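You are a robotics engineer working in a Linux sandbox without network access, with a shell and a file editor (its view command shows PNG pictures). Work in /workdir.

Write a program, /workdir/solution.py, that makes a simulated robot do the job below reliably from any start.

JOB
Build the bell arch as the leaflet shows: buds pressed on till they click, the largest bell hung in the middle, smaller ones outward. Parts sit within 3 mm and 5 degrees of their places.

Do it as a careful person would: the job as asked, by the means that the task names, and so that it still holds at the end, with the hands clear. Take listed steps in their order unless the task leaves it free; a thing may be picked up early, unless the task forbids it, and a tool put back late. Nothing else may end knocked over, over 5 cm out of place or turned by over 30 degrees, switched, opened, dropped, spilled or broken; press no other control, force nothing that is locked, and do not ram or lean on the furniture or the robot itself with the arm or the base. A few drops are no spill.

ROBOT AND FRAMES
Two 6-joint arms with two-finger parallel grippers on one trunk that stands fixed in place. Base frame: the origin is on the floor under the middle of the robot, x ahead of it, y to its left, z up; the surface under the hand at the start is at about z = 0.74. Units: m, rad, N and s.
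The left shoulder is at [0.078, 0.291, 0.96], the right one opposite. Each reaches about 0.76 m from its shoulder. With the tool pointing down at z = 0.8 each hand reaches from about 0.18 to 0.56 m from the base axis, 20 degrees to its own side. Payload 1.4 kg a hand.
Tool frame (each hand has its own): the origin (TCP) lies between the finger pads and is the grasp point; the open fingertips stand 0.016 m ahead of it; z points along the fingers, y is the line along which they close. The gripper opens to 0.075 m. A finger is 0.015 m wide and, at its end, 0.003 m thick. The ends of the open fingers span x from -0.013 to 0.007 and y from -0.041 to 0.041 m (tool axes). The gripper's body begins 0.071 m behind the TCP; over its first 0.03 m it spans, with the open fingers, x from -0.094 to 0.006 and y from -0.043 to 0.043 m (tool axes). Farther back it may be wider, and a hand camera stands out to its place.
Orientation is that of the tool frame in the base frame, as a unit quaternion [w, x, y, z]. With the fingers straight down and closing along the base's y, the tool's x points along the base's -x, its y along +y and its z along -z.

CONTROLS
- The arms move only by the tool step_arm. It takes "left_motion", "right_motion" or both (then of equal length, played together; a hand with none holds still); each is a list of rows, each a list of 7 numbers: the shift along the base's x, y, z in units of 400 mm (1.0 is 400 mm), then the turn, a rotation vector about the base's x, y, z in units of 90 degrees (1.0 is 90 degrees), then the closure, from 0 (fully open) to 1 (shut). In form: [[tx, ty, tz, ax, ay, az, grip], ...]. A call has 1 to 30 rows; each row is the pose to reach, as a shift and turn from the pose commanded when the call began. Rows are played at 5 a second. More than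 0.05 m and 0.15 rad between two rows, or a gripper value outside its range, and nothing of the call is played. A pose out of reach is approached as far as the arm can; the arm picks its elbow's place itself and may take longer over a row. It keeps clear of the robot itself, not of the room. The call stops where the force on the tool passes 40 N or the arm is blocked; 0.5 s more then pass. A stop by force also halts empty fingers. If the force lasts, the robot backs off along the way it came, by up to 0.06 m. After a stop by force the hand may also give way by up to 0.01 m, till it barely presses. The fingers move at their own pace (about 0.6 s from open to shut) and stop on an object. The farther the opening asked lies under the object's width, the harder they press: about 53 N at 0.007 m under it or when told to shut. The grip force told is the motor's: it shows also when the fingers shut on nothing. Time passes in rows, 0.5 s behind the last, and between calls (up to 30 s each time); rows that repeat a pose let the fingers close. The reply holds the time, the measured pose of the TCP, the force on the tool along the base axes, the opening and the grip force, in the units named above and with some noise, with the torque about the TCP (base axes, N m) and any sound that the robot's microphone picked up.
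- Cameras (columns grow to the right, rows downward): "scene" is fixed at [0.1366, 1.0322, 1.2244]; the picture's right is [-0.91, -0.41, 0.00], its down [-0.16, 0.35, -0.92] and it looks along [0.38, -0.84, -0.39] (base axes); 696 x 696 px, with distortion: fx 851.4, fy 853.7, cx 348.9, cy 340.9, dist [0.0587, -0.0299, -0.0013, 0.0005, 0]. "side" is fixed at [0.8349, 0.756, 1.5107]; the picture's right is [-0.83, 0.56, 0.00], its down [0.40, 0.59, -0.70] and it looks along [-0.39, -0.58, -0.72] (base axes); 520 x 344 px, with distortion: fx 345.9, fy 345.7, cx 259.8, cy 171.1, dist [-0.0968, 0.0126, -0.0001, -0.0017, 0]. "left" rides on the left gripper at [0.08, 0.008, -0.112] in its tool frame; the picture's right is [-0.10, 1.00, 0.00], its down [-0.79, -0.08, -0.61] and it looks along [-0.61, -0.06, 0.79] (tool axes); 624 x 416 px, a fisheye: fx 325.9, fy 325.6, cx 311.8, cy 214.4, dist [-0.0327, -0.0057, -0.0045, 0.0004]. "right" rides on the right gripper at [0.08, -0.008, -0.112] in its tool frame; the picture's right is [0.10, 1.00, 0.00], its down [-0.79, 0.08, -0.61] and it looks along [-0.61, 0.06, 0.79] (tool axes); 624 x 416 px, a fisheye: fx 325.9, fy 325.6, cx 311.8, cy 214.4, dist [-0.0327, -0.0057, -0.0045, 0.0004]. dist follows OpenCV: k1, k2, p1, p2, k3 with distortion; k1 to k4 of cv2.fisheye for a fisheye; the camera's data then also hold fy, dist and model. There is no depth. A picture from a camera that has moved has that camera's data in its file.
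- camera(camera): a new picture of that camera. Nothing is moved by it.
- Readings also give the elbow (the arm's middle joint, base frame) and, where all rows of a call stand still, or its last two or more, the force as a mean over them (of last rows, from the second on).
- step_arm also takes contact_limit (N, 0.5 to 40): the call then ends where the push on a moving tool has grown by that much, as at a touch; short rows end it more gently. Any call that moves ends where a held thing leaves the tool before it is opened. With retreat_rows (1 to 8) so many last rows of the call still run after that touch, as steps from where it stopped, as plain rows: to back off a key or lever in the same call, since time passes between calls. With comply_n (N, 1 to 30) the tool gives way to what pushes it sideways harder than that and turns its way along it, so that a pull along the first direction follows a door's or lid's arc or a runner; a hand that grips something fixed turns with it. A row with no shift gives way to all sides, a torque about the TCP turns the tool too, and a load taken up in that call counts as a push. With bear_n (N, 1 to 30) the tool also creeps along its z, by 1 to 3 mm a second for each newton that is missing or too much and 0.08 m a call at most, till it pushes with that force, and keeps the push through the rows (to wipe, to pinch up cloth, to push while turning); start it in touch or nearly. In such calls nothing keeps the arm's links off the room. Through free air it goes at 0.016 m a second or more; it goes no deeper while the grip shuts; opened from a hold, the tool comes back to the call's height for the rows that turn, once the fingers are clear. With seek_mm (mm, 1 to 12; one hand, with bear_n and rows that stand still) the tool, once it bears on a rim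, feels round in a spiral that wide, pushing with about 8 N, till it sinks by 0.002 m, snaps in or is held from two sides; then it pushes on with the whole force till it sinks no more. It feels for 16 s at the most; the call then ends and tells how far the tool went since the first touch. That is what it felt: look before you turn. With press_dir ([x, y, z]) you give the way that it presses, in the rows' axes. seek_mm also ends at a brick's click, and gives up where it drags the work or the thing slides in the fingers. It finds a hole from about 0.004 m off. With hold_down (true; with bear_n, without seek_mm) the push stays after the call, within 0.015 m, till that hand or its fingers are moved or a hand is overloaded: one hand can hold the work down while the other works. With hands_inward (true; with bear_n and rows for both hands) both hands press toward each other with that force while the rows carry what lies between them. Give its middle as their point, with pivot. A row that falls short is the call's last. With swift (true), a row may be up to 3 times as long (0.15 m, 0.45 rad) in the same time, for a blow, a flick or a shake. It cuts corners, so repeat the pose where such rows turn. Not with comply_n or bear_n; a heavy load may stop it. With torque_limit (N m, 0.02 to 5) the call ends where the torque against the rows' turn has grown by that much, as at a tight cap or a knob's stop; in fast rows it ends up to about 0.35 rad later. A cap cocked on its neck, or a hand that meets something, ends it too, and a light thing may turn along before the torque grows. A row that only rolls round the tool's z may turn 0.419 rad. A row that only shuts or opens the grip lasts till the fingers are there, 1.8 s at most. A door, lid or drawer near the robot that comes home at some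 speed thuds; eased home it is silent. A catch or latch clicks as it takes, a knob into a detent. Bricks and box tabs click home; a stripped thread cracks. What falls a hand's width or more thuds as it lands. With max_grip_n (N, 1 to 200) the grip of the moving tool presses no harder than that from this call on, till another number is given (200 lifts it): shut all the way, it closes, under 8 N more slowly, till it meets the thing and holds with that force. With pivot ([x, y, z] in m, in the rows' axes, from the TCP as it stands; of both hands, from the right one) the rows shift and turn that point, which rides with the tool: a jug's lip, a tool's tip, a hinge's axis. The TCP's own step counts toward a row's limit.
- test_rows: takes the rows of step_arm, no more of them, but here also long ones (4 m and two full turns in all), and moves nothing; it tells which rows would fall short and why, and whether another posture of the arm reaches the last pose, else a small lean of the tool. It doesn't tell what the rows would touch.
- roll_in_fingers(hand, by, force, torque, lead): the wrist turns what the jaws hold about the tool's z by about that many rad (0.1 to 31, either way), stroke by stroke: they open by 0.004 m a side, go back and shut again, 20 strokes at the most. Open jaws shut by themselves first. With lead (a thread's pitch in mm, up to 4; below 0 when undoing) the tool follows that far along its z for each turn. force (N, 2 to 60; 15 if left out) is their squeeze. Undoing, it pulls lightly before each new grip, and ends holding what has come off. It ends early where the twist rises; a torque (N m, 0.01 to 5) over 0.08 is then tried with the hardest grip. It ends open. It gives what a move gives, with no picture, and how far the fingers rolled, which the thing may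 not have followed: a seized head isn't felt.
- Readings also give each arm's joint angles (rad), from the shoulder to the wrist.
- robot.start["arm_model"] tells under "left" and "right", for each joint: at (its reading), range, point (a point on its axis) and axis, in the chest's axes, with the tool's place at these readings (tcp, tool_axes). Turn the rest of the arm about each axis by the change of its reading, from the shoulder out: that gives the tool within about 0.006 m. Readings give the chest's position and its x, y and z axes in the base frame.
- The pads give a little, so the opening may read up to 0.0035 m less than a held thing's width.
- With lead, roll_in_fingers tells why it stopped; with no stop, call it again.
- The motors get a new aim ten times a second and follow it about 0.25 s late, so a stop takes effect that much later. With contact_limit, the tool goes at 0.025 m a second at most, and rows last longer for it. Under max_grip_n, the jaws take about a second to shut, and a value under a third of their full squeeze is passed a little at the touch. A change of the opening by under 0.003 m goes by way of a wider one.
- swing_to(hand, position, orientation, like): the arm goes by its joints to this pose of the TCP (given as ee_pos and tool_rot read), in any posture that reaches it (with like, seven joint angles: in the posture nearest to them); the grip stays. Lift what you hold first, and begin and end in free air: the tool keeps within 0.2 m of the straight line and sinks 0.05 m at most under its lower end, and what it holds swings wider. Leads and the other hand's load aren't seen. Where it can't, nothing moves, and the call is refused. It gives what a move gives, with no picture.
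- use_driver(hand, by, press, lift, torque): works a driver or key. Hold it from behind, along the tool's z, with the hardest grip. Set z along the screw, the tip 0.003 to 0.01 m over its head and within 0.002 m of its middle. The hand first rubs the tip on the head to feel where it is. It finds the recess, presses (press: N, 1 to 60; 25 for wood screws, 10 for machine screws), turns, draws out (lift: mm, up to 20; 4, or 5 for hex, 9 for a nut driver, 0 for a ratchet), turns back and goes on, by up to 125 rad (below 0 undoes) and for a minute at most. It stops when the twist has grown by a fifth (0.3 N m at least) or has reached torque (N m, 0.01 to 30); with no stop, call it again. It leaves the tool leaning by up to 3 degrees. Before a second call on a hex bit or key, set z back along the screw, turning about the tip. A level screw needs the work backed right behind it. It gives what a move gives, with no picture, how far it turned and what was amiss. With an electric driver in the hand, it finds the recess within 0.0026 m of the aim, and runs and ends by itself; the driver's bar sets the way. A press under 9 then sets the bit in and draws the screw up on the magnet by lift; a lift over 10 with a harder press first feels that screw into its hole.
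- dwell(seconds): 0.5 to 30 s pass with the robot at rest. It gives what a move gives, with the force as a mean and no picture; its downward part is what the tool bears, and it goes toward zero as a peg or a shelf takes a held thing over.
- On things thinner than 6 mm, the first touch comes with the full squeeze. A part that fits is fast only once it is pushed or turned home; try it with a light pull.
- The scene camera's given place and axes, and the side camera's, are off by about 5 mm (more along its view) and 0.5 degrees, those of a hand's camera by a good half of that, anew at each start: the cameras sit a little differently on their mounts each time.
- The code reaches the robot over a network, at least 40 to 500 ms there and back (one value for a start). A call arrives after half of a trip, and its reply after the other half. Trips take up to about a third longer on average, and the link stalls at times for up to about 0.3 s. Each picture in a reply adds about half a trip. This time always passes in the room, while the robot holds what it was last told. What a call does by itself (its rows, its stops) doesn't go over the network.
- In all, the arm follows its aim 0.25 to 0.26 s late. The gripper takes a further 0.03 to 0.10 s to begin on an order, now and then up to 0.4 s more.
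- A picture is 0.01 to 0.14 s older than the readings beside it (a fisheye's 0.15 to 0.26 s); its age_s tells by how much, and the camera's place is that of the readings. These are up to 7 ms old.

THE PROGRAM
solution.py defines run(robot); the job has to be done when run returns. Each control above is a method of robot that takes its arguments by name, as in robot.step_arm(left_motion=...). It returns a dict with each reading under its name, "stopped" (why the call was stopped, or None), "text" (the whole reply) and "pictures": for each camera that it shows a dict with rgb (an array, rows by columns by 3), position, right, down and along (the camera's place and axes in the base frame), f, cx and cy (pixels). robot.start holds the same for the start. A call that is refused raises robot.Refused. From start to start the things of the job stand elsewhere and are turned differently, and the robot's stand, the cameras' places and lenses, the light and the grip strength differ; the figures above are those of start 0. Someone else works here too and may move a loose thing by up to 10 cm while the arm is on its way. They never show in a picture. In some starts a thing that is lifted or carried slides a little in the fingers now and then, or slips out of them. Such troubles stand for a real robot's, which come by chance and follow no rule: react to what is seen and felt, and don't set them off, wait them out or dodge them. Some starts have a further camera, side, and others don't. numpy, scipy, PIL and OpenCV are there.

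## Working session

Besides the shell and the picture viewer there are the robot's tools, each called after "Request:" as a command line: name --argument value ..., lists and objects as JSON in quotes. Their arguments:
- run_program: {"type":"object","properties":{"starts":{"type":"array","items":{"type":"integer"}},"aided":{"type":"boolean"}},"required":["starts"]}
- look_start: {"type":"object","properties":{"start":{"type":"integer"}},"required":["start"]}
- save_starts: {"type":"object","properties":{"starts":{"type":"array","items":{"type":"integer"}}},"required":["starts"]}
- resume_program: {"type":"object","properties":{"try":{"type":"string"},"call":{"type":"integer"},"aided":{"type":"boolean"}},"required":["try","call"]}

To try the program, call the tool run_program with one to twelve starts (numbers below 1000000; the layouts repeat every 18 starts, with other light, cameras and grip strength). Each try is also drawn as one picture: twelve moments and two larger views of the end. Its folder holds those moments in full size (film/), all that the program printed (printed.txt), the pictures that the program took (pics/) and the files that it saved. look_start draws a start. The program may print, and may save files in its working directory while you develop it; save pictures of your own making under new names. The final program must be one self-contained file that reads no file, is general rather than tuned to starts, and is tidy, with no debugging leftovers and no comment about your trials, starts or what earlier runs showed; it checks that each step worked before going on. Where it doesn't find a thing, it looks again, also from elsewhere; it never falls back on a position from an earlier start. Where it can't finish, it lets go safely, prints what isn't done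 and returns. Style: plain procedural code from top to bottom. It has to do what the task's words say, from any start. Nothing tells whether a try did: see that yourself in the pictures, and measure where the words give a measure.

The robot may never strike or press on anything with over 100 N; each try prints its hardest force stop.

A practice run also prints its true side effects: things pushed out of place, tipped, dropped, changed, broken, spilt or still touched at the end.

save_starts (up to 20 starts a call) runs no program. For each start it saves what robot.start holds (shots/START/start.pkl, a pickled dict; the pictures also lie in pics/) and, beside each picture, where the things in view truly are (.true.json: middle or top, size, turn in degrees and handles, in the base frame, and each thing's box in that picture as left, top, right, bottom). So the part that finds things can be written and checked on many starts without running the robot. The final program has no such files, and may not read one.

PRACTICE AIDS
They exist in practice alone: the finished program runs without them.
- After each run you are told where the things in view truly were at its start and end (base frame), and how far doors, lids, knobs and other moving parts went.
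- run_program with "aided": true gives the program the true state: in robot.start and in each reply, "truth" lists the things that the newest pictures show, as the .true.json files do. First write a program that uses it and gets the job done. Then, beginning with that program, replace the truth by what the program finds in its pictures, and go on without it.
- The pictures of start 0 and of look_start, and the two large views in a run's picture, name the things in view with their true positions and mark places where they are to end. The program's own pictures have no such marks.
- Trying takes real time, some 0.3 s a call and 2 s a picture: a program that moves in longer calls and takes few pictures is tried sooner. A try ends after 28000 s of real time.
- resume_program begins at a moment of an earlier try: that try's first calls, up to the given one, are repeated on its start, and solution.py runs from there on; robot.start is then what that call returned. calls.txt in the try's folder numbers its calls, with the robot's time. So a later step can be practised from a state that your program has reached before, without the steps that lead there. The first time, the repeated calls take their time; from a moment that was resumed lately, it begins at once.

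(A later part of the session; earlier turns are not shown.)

View /workdir/tmp/a.png

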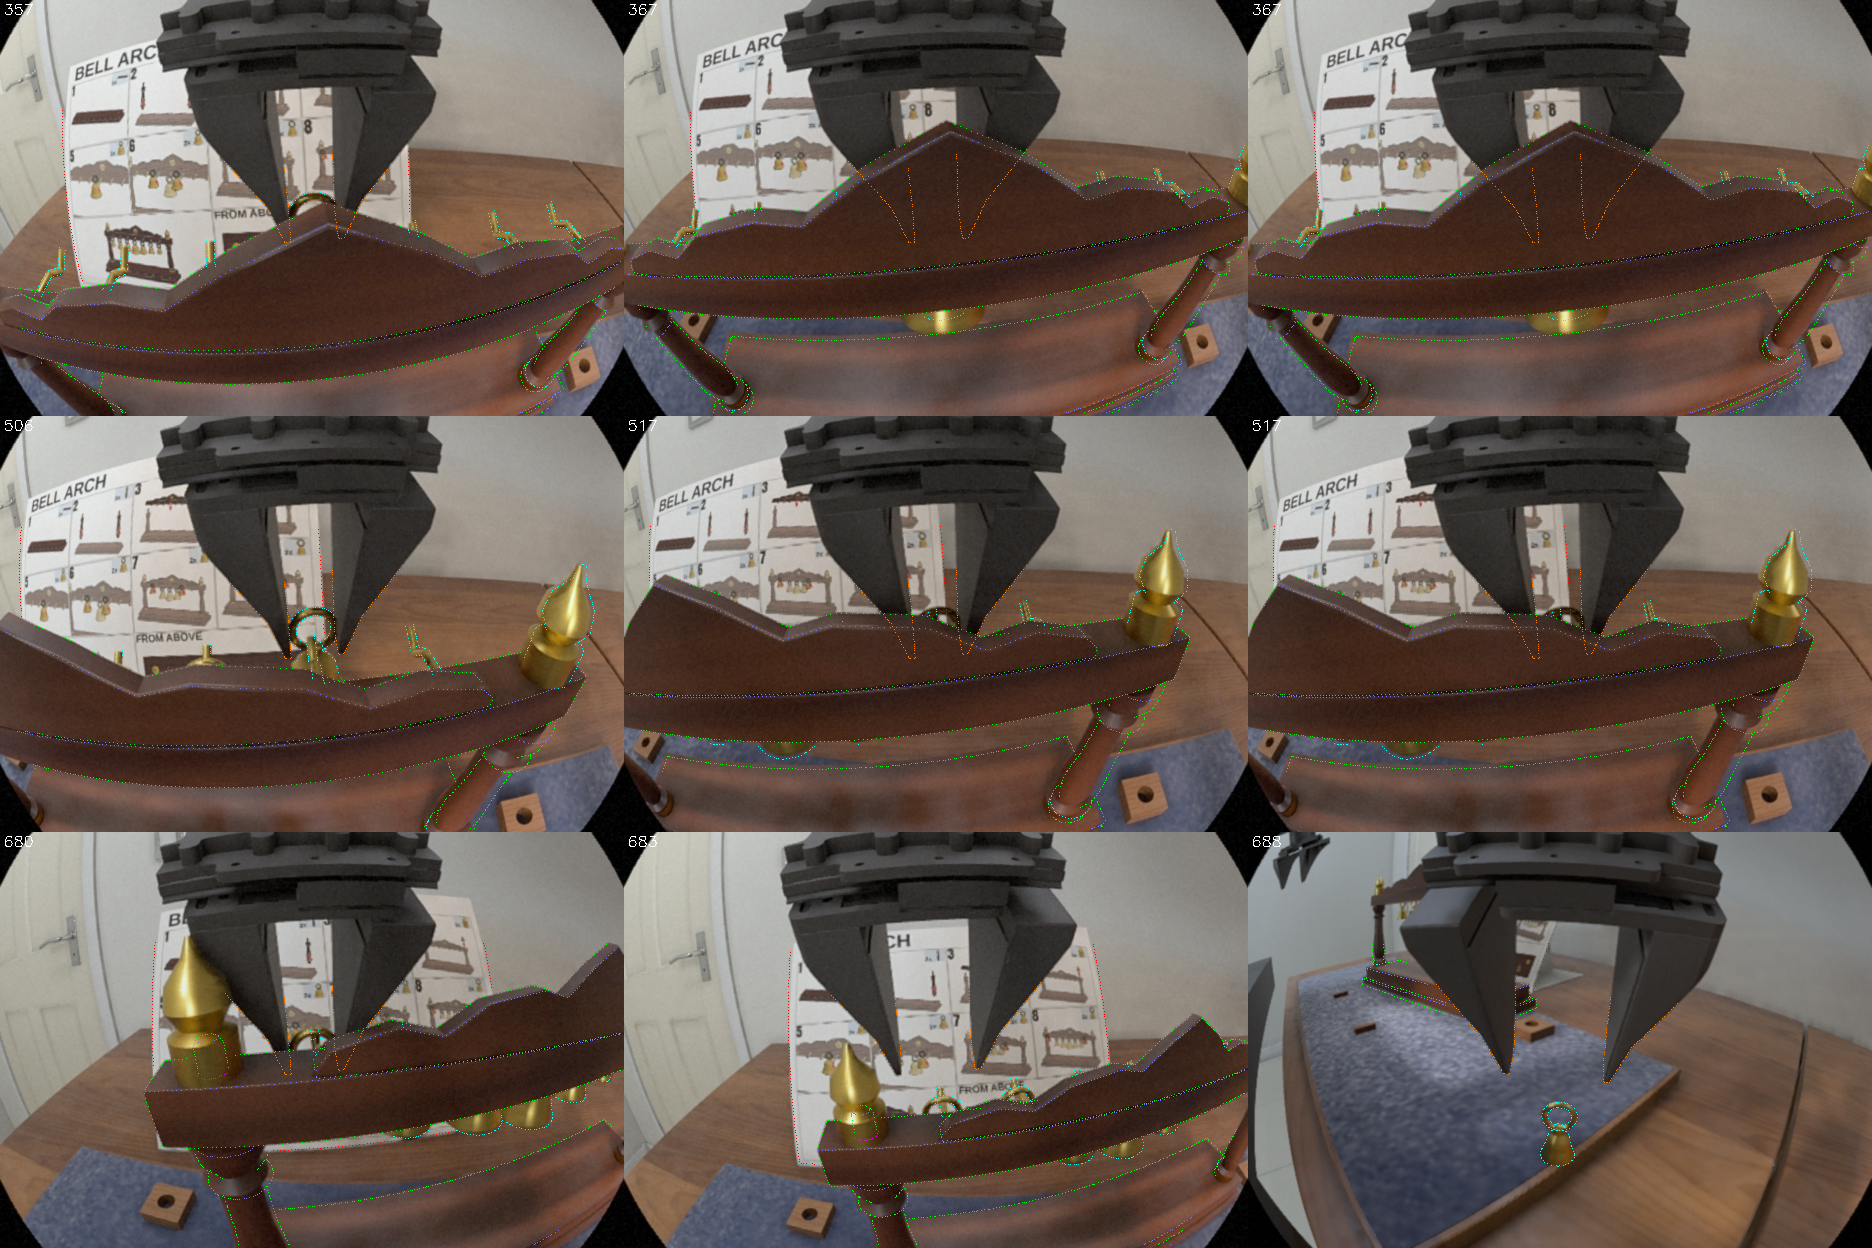

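```bash
cd /workdir && wc -l src/*.py && cat build.sh
```

```text
[ctx5 13:20] skills/main rewritten (confirm, is_down, find_arch, set_upright/nudge_crest). run 009 = first run of these, aided
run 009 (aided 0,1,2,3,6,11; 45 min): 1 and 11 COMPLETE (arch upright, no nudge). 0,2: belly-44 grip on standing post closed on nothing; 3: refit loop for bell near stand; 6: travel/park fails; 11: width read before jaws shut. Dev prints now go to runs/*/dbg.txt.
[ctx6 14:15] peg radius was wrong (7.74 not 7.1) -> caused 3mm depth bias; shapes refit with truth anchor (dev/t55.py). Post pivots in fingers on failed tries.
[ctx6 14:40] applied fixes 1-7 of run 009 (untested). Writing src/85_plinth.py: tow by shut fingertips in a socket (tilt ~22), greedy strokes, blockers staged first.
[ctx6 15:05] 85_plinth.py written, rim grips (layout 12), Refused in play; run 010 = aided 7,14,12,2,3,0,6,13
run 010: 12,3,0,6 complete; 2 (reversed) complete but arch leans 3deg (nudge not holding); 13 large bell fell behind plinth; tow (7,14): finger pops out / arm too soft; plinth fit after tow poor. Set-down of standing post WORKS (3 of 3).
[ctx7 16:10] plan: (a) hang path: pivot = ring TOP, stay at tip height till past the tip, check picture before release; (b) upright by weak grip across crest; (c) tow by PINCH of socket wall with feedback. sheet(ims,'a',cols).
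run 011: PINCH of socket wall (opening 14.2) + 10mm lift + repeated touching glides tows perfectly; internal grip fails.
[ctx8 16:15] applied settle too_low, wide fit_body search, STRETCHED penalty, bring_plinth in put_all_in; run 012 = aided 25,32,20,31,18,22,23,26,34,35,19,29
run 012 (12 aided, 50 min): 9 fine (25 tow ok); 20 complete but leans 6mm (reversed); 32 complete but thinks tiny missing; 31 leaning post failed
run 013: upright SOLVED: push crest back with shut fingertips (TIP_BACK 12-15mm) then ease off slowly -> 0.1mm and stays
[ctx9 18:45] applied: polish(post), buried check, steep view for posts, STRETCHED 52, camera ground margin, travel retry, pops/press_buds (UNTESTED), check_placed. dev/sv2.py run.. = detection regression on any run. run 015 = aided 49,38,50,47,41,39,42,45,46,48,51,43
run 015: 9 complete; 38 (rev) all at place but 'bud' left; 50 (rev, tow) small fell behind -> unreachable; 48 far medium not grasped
   152 src/10_geometry.py
    23 src/15_sizes.py
   179 src/20_shapes.py
   127 src/30_paths.py
   215 src/40_fit.py
   189 src/50_arm.py
   100 src/60_look.py
   266 src/65_find.py
   284 src/70_plan.py
    97 src/75_search.py
   437 src/80_skills.py
   141 src/85_plinth.py
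    81 src/90_main.py
  2291 total
#!/bin/bash
cd /workdir; cat src/*.py $@ > solution.py; python -c "import ast;ast.parse(open('solution.py').read())" && wc -l solution.py
```

```bash
cd /workdir && cat src/10_geometry.py src/15_sizes.py src/50_arm.py
```

```text
from itertools import combinations
from types import SimpleNamespace

import cv2
import numpy as np
from scipy.spatial.transform import Rotation

HANDS = ("left", "right")
SIDE = {"left": 1.0, "right": -1.0}
UP = np.array([0.0, 0.0, 1.0])
MM = 0.001
DEG = np.pi / 180


# ---------------------------------------------------------------- frames

def turn(axis, angle):
    """Rotation matrices about the x, y or z axis (0, 1, 2) for an array of angles."""
    angle = np.asarray(angle, float)
    i, j = (axis + 1) % 3, (axis + 2) % 3
    R = np.zeros(angle.shape + (3, 3))
    R[..., axis, axis] = 1
    R[..., i, i] = R[..., j, j] = np.cos(angle)
    R[..., j, i] = np.sin(angle)
    R[..., i, j] = -np.sin(angle)
    return R


def frame(R=np.eye(3), p=(0.0, 0.0, 0.0)):
    R, p = np.asarray(R, float), np.asarray(p, float)
    T = np.zeros(np.broadcast_shapes(R.shape[:-2], p.shape[:-1]) + (4, 4))
    T[..., :3, :3], T[..., :3, 3], T[..., 3, 3] = R, p, 1
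    return T


def inverse(T):
    return np.linalg.inv(T)


def apply(T, points):
    return np.asarray(points, float) @ T[:3, :3].T + T[:3, 3]


def shifted(T, by):
    T = T.copy()
    T[..., :3, 3] += by
    return T


def unit(v):
    v = np.asarray(v, float)
    return v / (np.linalg.norm(v, axis=-1, keepdims=True) + 1e-12)


def rotation(vector):
    return Rotation.from_rotvec(vector).as_matrix()


def rotvec(R):
    return Rotation.from_matrix(R).as_rotvec()


def wrap(angle, period=2 * np.pi):
    return (angle + period / 2) % period - period / 2


def yaw_of(T):
    return np.arctan2(T[1, 0], T[0, 0])


def flat_frame(x, y, z, yaw):
    return frame(turn(2, yaw), (x, y, z))


def blend(A, B, share):
    """Poses between A and B, for an array of shares."""
    share = np.asarray(share, float)[:, None]
    R = rotation(share * rotvec(B[:3, :3] @ A[:3, :3].T)) @ A[:3, :3]
    return frame(R, A[:3, 3] + share * (B[:3, 3] - A[:3, 3]))


# ---------------------------------------------------------------- kinematics

TOOL_DOWN = np.diag([-1.0, 1.0, -1.0])
WRIST_TO_TCP = np.array([0.044, 0.0, 0.1663])
JOINT_LOW = np.array([-2.2, -1.53, 0.3, -1.53, -1.53, -2.05])
JOINT_HIGH = np.array([2.2, 2.05, 3.0, 1.53, 1.53, 2.05])


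def arm_base(hand):
    return frame(p=(0.06, 0.3 * SIDE[hand], 0.96))


def links(base, q):
    """Shoulder, elbow, fourth joint and wrist, the axes of the fourth link, and the tool's pose."""
    q = np.asarray(q, float)
    A = base[:3, :3] @ turn(2, q[..., 0])
    shoulder = base[:3, 3] + A @ [0.02, 0, 0]
    elbow = shoulder + A @ turn(1, q[..., 1]) @ [0, 0, 0.264]
    fourth = elbow + A @ turn(1, q[..., 1] + q[..., 2] - np.pi / 2) @ [0.245, 0, 0.06]
    B = A @ turn(1, q[..., 1] + q[..., 2] + q[..., 3] - np.pi)
    wrist = fourth + B @ [0, 0, -0.074]
    R = B @ turn(0, q[..., 4]) @ turn(2, q[..., 5]) @ TOOL_DOWN
    return shoulder, elbow, fourth, wrist, B, frame(R, wrist + R @ WRIST_TO_TCP)


def tool_pose(base, q):
    return links(base, q)[-1]


def solve_joints(base, T):
    """Joint angles for an array of tool poses; NaN where the arm is too short."""
    T = inverse(base) @ T
    R = T[..., :3, :3]
    w = T[..., :3, 3] - R @ WRIST_TO_TCP
    heading = np.arctan2(w[..., 1], w[..., 0])
    M = turn(2, -heading) @ R @ TOOL_DOWN
    pitch = np.arctan2(M[..., 0, 2], M[..., 2, 2])
    out = np.hypot(w[..., 0], w[..., 1]) - 0.02 + 0.074 * np.sin(pitch)
    up = w[..., 2] + 0.074 * np.cos(pitch)
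    upper, fore = 0.264, np.hypot(0.245, 0.06)
    cosine = (out ** 2 + up ** 2 - upper ** 2 - fore ** 2) / (2 * upper * fore)
    bend = np.arccos(np.where(np.abs(cosine) <= 1, cosine, np.nan))
    lean = np.arctan2(out, up) - np.arctan2(fore * np.sin(bend), upper + fore * np.cos(bend))
    elbow = bend + np.arctan2(0.06, 0.245)
    return np.stack([heading, lean, elbow, pitch + np.pi - lean - elbow,
                     np.arcsin(np.clip(-M[..., 1, 2], -1, 1)), np.arctan2(M[..., 1, 0], M[..., 1, 1])], -1)


def joint_room(arm, q):
    """How far the tightest joint is from its end; negative where the pose is out of reach."""
    low, high = JOINT_LOW + np.maximum(arm.offsets, 0), JOINT_HIGH + np.minimum(arm.offsets, 0)
    return np.nan_to_num(np.minimum(q - low, high - q).min(-1), nan=-1.0)


def tool_axes(yaw, tilt, roll=0.0):
    """Tool axes: heading yaw, fingers tilted forward from straight down, then rolled about themselves."""
    return turn(2, yaw) @ turn(1, -np.asarray(tilt, float)) @ turn(2, roll) @ TOOL_DOWN


def gravity_torques(q):
    """Rough torques of the arm's own weight about its joints."""
    shoulder, elbow, fourth, wrist, B, T = links(frame(), q)
    side = turn(2, q[0])[:, 1]
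    joints = [(shoulder, side), (elbow, side), (fourth, side), (wrist, B[:, 0])]
    masses = [(1.2, (shoulder + elbow) / 2), (1.0, (elbow + fourth) / 2), (0.45, (fourth + wrist) / 2),
              (1.1, wrist + 0.06 * T[:3, 2])]
    torques = np.zeros(6)
    for j, (point, axis) in enumerate(joints):
        moment = sum(mass * (centre - point) for mass, centre in masses[j:])
        torques[j + 1] = 9.81 * (moment[0] * axis[1] - moment[1] * axis[0])
    return torques


# ---------------------------------------------------------------- sizes of the kit (in mm)

BELLS = {"large": (21.5, 61), "medium": (18, 55.2), "small": (15, 50), "tiny": (12, 44.9)}
BELL_SKIRT = [(1, 0), (0.912, 0.1), (0.802, 0.28), (0.72, 0.5), (0.649, 0.72), (0.508, 0.85), (0.305, 0.95)]
BELL_HEAD, BELL_NECK, RING_RADIUS, RING_WIRE = 23.6, 3.7, 9.5, 1.77
BUD_PROFILE = [(0, 0), (10.7, 0), (10.7, 12.5), (6.6, 15.2), (10.2, 21.1), (8.9, 28), (2.9, 35.4), (1, 41), (0, 41)]
POST_PROFILE = [(0, 0), (7.75, 0), (7.75, 19.3), (14.7, 19.3), (15, 29), (9.9, 33.4), (12.9, 45.5), (13.2, 55.7), (9.9, 88), (8.7, 117),
                (12.8, 122), (8.6, 127.6), (13.4, 135.7), (14, 144.4), (4.8, 144.4), (4.7, 176.4), (3.5, 178.5), (0, 178.5)]
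POST_BAND = (19.4, 27.5)
PLINTH_STEP, PLINTH_TOP, SOCKET_X, SOCKET_RADIUS, SPAN = 13.4, (85.8, 375.6), 18.0, 8.1, 165.0
BAR, BORE_RADIUS, CREST_X = (21.8, 21.7), 5.2, (2.7, 10.0)
CREST = [(0, 63.3), (10, 58.2), (20.4, 53.4), (29.5, 47.7), (40.1, 40.4), (54.5, 43.2), (63.6, 42.1), (79.8, 39.7), (89.2, 34.1),
         (95.9, 30.6), (110.5, 34.4), (128.3, 30), (133.6, 25)]
HOOK, HOOK_PITCH, HOOK_WIRE = [(-11, 13.5), (-29.5, 13.5), (-38.5, 7.8), (-48.1, 14.9)], 43.0, 1.75
SHOULDER, HUNG_RING, ENTRY = 145.1, 10.5, {"post": 19.0, "lintel": 33.7, "bud": 12.0}
STEADY_TILT = {"bud": 18, "large": 30, "medium": 28, "small": 26, "tiny": 24}
LEAFLET, RIB = (420.0, 134.0, 265.0, 193.0), (-65.5, 100.0, 30.0, 10.0, 9.0)
TABLE_TOP, FELT_TOP, STAND = 0.74, 0.758, (324.0, 960.0, 805.0, 865.0)
FELT_HALF, CUP = (154.5, 424.7), (100.3, 260.2, 40.0, 12.6, 8.1)
FINGER_OUTER = [(6.4, 0, 16), (6.4, 2.63, 16), (6.4, 7.55, -10.9), (6.4, 18.8, -38), (6.4, 25, -50), (6.4, 25, -66)]
FINGER_INNER = [(6.4, 0, 16), (-4.5, 0, 16), (-14, 0, 6), (-28.9, 0.87, -10), (-44, 1.8, -28), (-92, 2, -48), (-92, 2, -66)]


# ---------------------------------------------------------------- driving an arm
# A joint rests short of its command by its friction, and its link lies off its reading by an offset,
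# by a sag under the arm's weight and by the play of its gear. The readings are true near the ready posture.
# Shoulder and elbow stick and then jump, so fine corrections are left to the other joints.

FRICTION, DROOP = np.array([0.33, 1.2, 1.0, 0.8, 0.7, 0.7]) * DEG, np.array([0, -0.1, -0.15, -0.2, 0, 0]) * DEG
SCATTER, RESTING_LAG = np.array([0.12, 0.35, 0.3, 0.12, 0.08, 0.15]) * DEG, FRICTION * [2, 0.75, 0.75, 2, 2, 2]
GEAR_PLAY = np.array([0.15, 0.03, 0.05, 0.06, 0.08, 0.08]) * DEG
USUAL_OFFSETS, USUAL_SAG = np.array([0, 0.21, -0.1, -0.87, 0, 0]) * DEG, np.array([0, 0.03, 0.24, 0.25, 0.8, 0]) * DEG
READY = solve_joints(frame(), frame(TOOL_DOWN, (0.24, 0, 0.02)))
ERROR_SPREAD = np.r_[np.array([0.4, 0.25, 0.5, 3, 1.2, 2.2]) * DEG, 1.3 * MM, 1.0 * MM, 0.6 * MM, 0.3 * DEG, 1.0 * DEG]
FULL_OPENING, TCP, STRETCHED = 0.075, np.zeros(3), 52 * DEG


def slopes(base, q, point=TCP):
    """How a point of the tool shifts and how the tool turns with each joint."""
    now, near = tool_pose(base, q), tool_pose(base, q + 1e-4 * np.eye(6))
    return np.c_[near[:, :3, :3] @ point + near[:, :3, 3] - apply(now, point), rotvec(near[:, :3, :3] @ now[:3, :3].T)].T / 1e-4


def misfit(T, aim, point=TCP):
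    return np.r_[apply(aim, point) - apply(T, point), rotvec(aim[:3, :3] @ T[:3, :3].T)]


def read_joints(reply, hand):
    """The joint angles, whose own readings are coarse, refined by the reading of the tool's pose."""
    q, s = reply[hand + "_joint angles"], SIDE[hand]
    q = np.array([-s * q[0], q[1], q[3], q[4], s * (q[5] - np.pi / 2), s * q[6]])
    T = frame(Rotation.from_quat(np.roll(reply[hand + "_tool_rot"], -1)).as_matrix(), reply[hand + "_ee_pos"])
    weights = np.repeat([12.0, 1.0], 3)
    slope = weights[:, None] * slopes(arm_base(hand), q)
    return q + np.linalg.solve(slope.T @ slope + np.eye(6), slope.T @ (weights * misfit(tool_pose(arm_base(hand), q), T)))


def with_errors(arm, errors):
    """A copy of the arm with these joint offsets, shift of the base and extra sag of the wrist."""
    shift = (tool_pose(frame(), READY) - tool_pose(frame(), READY + errors[:6]))[:3, 3] + errors[6:9] + 0.0052 * UP
    base = frame(turn(1, -1.0 * DEG), arm_base(arm.hand)[:3, 3] + shift)
    return SimpleNamespace(**dict(vars(arm), base=base, offsets=USUAL_OFFSETS + errors[:6], sag=USUAL_SAG + np.r_[0, 0, 0, errors[9:], 0]))


def new_arm(reply, hand):
    read, picture = read_joints(reply, hand), reply["pictures"][hand]
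    grey = picture["rgb"][360:400, 260:360].mean((0, 1))
    mount = inverse(tool_pose(arm_base(hand), read)) @ camera_pose(picture)
    arm = SimpleNamespace(hand=hand, cast=grey / grey.mean(), mount=mount, read=read, command=read, side=np.zeros(6),
                          asked=FULL_OPENING, opening=reply[hand + "_gripper_width"], force=np.zeros(3), heard="", held=None)
    return with_errors(arm, np.zeros(len(ERROR_SPREAD)))


def link_angles(arm, read, side):
    return read + arm.offsets + arm.sag * gravity_torques(read) - GEAR_PLAY * side


def posture(arm):
    return link_angles(arm, arm.read, arm.side)


def pose(arm):
    return tool_pose(arm.base, posture(arm))


def play_side(side, change):
    return np.clip(side + change / GEAR_PLAY, -1, 1)


def commands(arm, postures, touching):
    """The joint commands under which the links pass through these postures, none too far from the one before."""
    start, side, lag = posture(arm), arm.side, arm.command - arm.read - DROOP
    aims, before, lead = [arm.command], start, np.clip(lag, -RESTING_LAG, RESTING_LAG)
    for q in postures:
        way = np.sign(q - before) * (np.abs(q - before) > 0.02 * DEG)
        kept = (way * lag > 0.5 * FRICTION) * (1.0 if touching else np.exp(-np.abs(q - start) / (1.5 * DEG)))
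        side, lead = np.where(way, way, side), np.where(way, kept * lag + (1 - kept) * way * FRICTION, lead)
        read, before = q, np.where(way, q, before)
        for _ in range(3):
            read = read + q - link_angles(arm, read, side)
        step = misfit(*tool_pose(frame(), [aims[-1], read + DROOP + lead]))
        count = int(max(np.linalg.norm(step[:3]) / 0.046, np.linalg.norm(step[3:]) / 0.142)) + 1
        aims += list(np.linspace(aims[-1], read + DROOP + lead, count + 1)[1:])
    return np.array(aims[1:])


def motion_rows(arm, aims):
    start, T = tool_pose(frame(), arm.command), tool_pose(frame(), aims)
    return np.c_[(T[:, :3, 3] - start[:3, 3]) / 0.4, rotvec(T[:, :3, :3] @ start[:3, :3].T) / (np.pi / 2),
                 np.full(len(T), np.clip(1 - arm.asked / FULL_OPENING, 0, 1))].tolist()


def take_readings(arm, reply, aims, whole, touching):
    """Follow the joints' friction and play through the commands that were played."""
    read = read_joints(reply, arm.hand)
    if not whole:
        aims = aims[:np.argmin(np.abs(aims - read).max(1))]
    guess, run = arm.read, np.zeros(6)
    for aim in aims - DROOP:
        change = np.clip(guess, aim - FRICTION, aim + FRICTION) - guess
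        guess, run = guess + change, np.where(change * run < 0, 0, run) + change
        arm.side = play_side(arm.side, change)
    travelled = np.abs(run) > 2.5 * DEG
    arm.side = np.where(travelled, arm.side, play_side(arm.side, read - guess))
    lag = aims[-1] - read - DROOP if whole else np.zeros(6)
    if whole and not touching:
        lag = np.clip(lag + 0.2 * travelled * (np.sign(run) * FRICTION - lag), -2.5 * FRICTION, 2.5 * FRICTION)
    arm.read, arm.command, arm.opening = read, read + DROOP + lag, reply[arm.hand + "_gripper_width"]
    arm.force, arm.heard = np.array(reply[arm.hand + "_ft_force"]), arm.heard + " " + reply.get("heard", "")


def play(job, arm, postures, touching=False, **options):
    """Take the arm through these postures, one a row. False if it was stopped. When touching, it keeps up its push."""
    aims = commands(arm, postures, touching)
    for first in range(0, len(aims), 30):
        try:
            reply = job.robot.step_arm(**{arm.hand + "_motion": motion_rows(arm, aims[first:first + 30])}, **options)
        except job.robot.Refused:
            return False
        whole = not reply["stopped"] and not any(" hand " in key for key in reply)
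        take_readings(arm, reply, aims[first:first + 30], whole, touching or first + 30 < len(aims))
        job.pops += reply.get("heard", "").count("pop") * (arm.held is None or arm.held.kind != "bud")
        if not whole:
            return False
    return True


def clicked(arm):
    """Whether the held thing was heard to click, with no pop after it."""
    return arm.held is not None and max(arm.heard.rfind("snap"), arm.heard.rfind("click")) > arm.heard.rfind("pop")


def set_fingers(job, arm, opening, **options):
    """Open or shut the fingers and wait till they are still."""
    arm.asked = opening
    for _ in range(4):
        before = arm.opening
        play(job, arm, [posture(arm)] * 2, **options)
        if min(abs(arm.opening - before), abs(arm.opening - opening)) < 0.001:
            return


def glide(job, arm, T, step=0.008, touching=False):
    """Take the tool to T in a straight line."""
    miss = misfit(pose(arm), T)
    count = int(max(np.linalg.norm(miss[:3]), 0.2 * np.linalg.norm(miss[3:])) / step) + 1
    rows = [q for q in solve_joints(arm.base, blend(pose(arm), T, np.r_[1:count + 1, count] / count)) if joint_room(arm, q) > -0.02]
    return play(job, arm, rows or [posture(arm)], touching)


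def settle(job, arm, T, tolerance, points=(TCP,), hover=None):
    """Bring some points of the tool to where they lie in T, stirring as few joints as will do.

    With hover, they are to stay about so far above, on the arc that the shoulder alone will lower them along.
    """
    def too_low(miss):
        return np.maximum(10 * miss[2::6] - hover / 2, 0).max() if hover else 0.0

    for tolerance in tolerance * np.linspace(1, 2.5, 9 if tolerance < 0.001 else 4):
        q, miss, slope = posture(arm), [], []
        for point in points:
            weights, moves = np.diag([1, 1, 1, 0.03, 0.03, 0.03]), slopes(arm.base, q, point)
            if hover:
                weights[:3, 2] = np.r_[-moves[:2, 1] / moves[2, 1], 0.1]
            miss.append(weights @ misfit(pose(arm), T, point) + 0.1 * (hover or 0) * np.eye(6)[2])
            slope.append(weights @ moves)
        miss, slope = np.concatenate(miss), np.vstack(slope)
        if np.all(np.linalg.norm(miss.reshape(-1, 2, 3), axis=2) < (tolerance, max(tolerance, 0.0007))) and too_low(miss) < 0.001:
            return
        best, change = np.linalg.norm(miss) + too_low(miss), None
        for joints in (list(some) for count in range(1, 7) for some in combinations(range(6), count)):
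            steps = np.linalg.solve(slope[:, joints].T @ slope[:, joints] + 1e-5 * np.eye(len(joints)), slope[:, joints].T @ miss)
            left = np.linalg.norm(np.r_[miss - slope[:, joints] @ steps, 0.6 * (np.linalg.norm(slope, axis=0) * SCATTER)[joints]])
            left += too_low(miss - slope[:, joints] @ steps)
            if left < best:
                best, change = left, np.eye(6)[:, joints] @ steps
        if change is None or clicked(arm) or not play(job, arm, timed(arm, [q, q + change], 0.5)):
            return


def height_over(arm, T, points):
    """How far the highest of some points of the tool is above where it lies in T."""
    return (apply(pose(arm), points) - apply(T, points))[:, 2].max()


def sink(job, arm, point, by):
    """Lower a point of the tool by the shoulder alone."""
    q = posture(arm)
    change = -np.eye(6)[1] * by / slopes(arm.base, q, point)[2, 1]
    return play(job, arm, q + np.array([0.3, 0.55, 0.8, 1, 1])[:, None] * change, touching=True)
```

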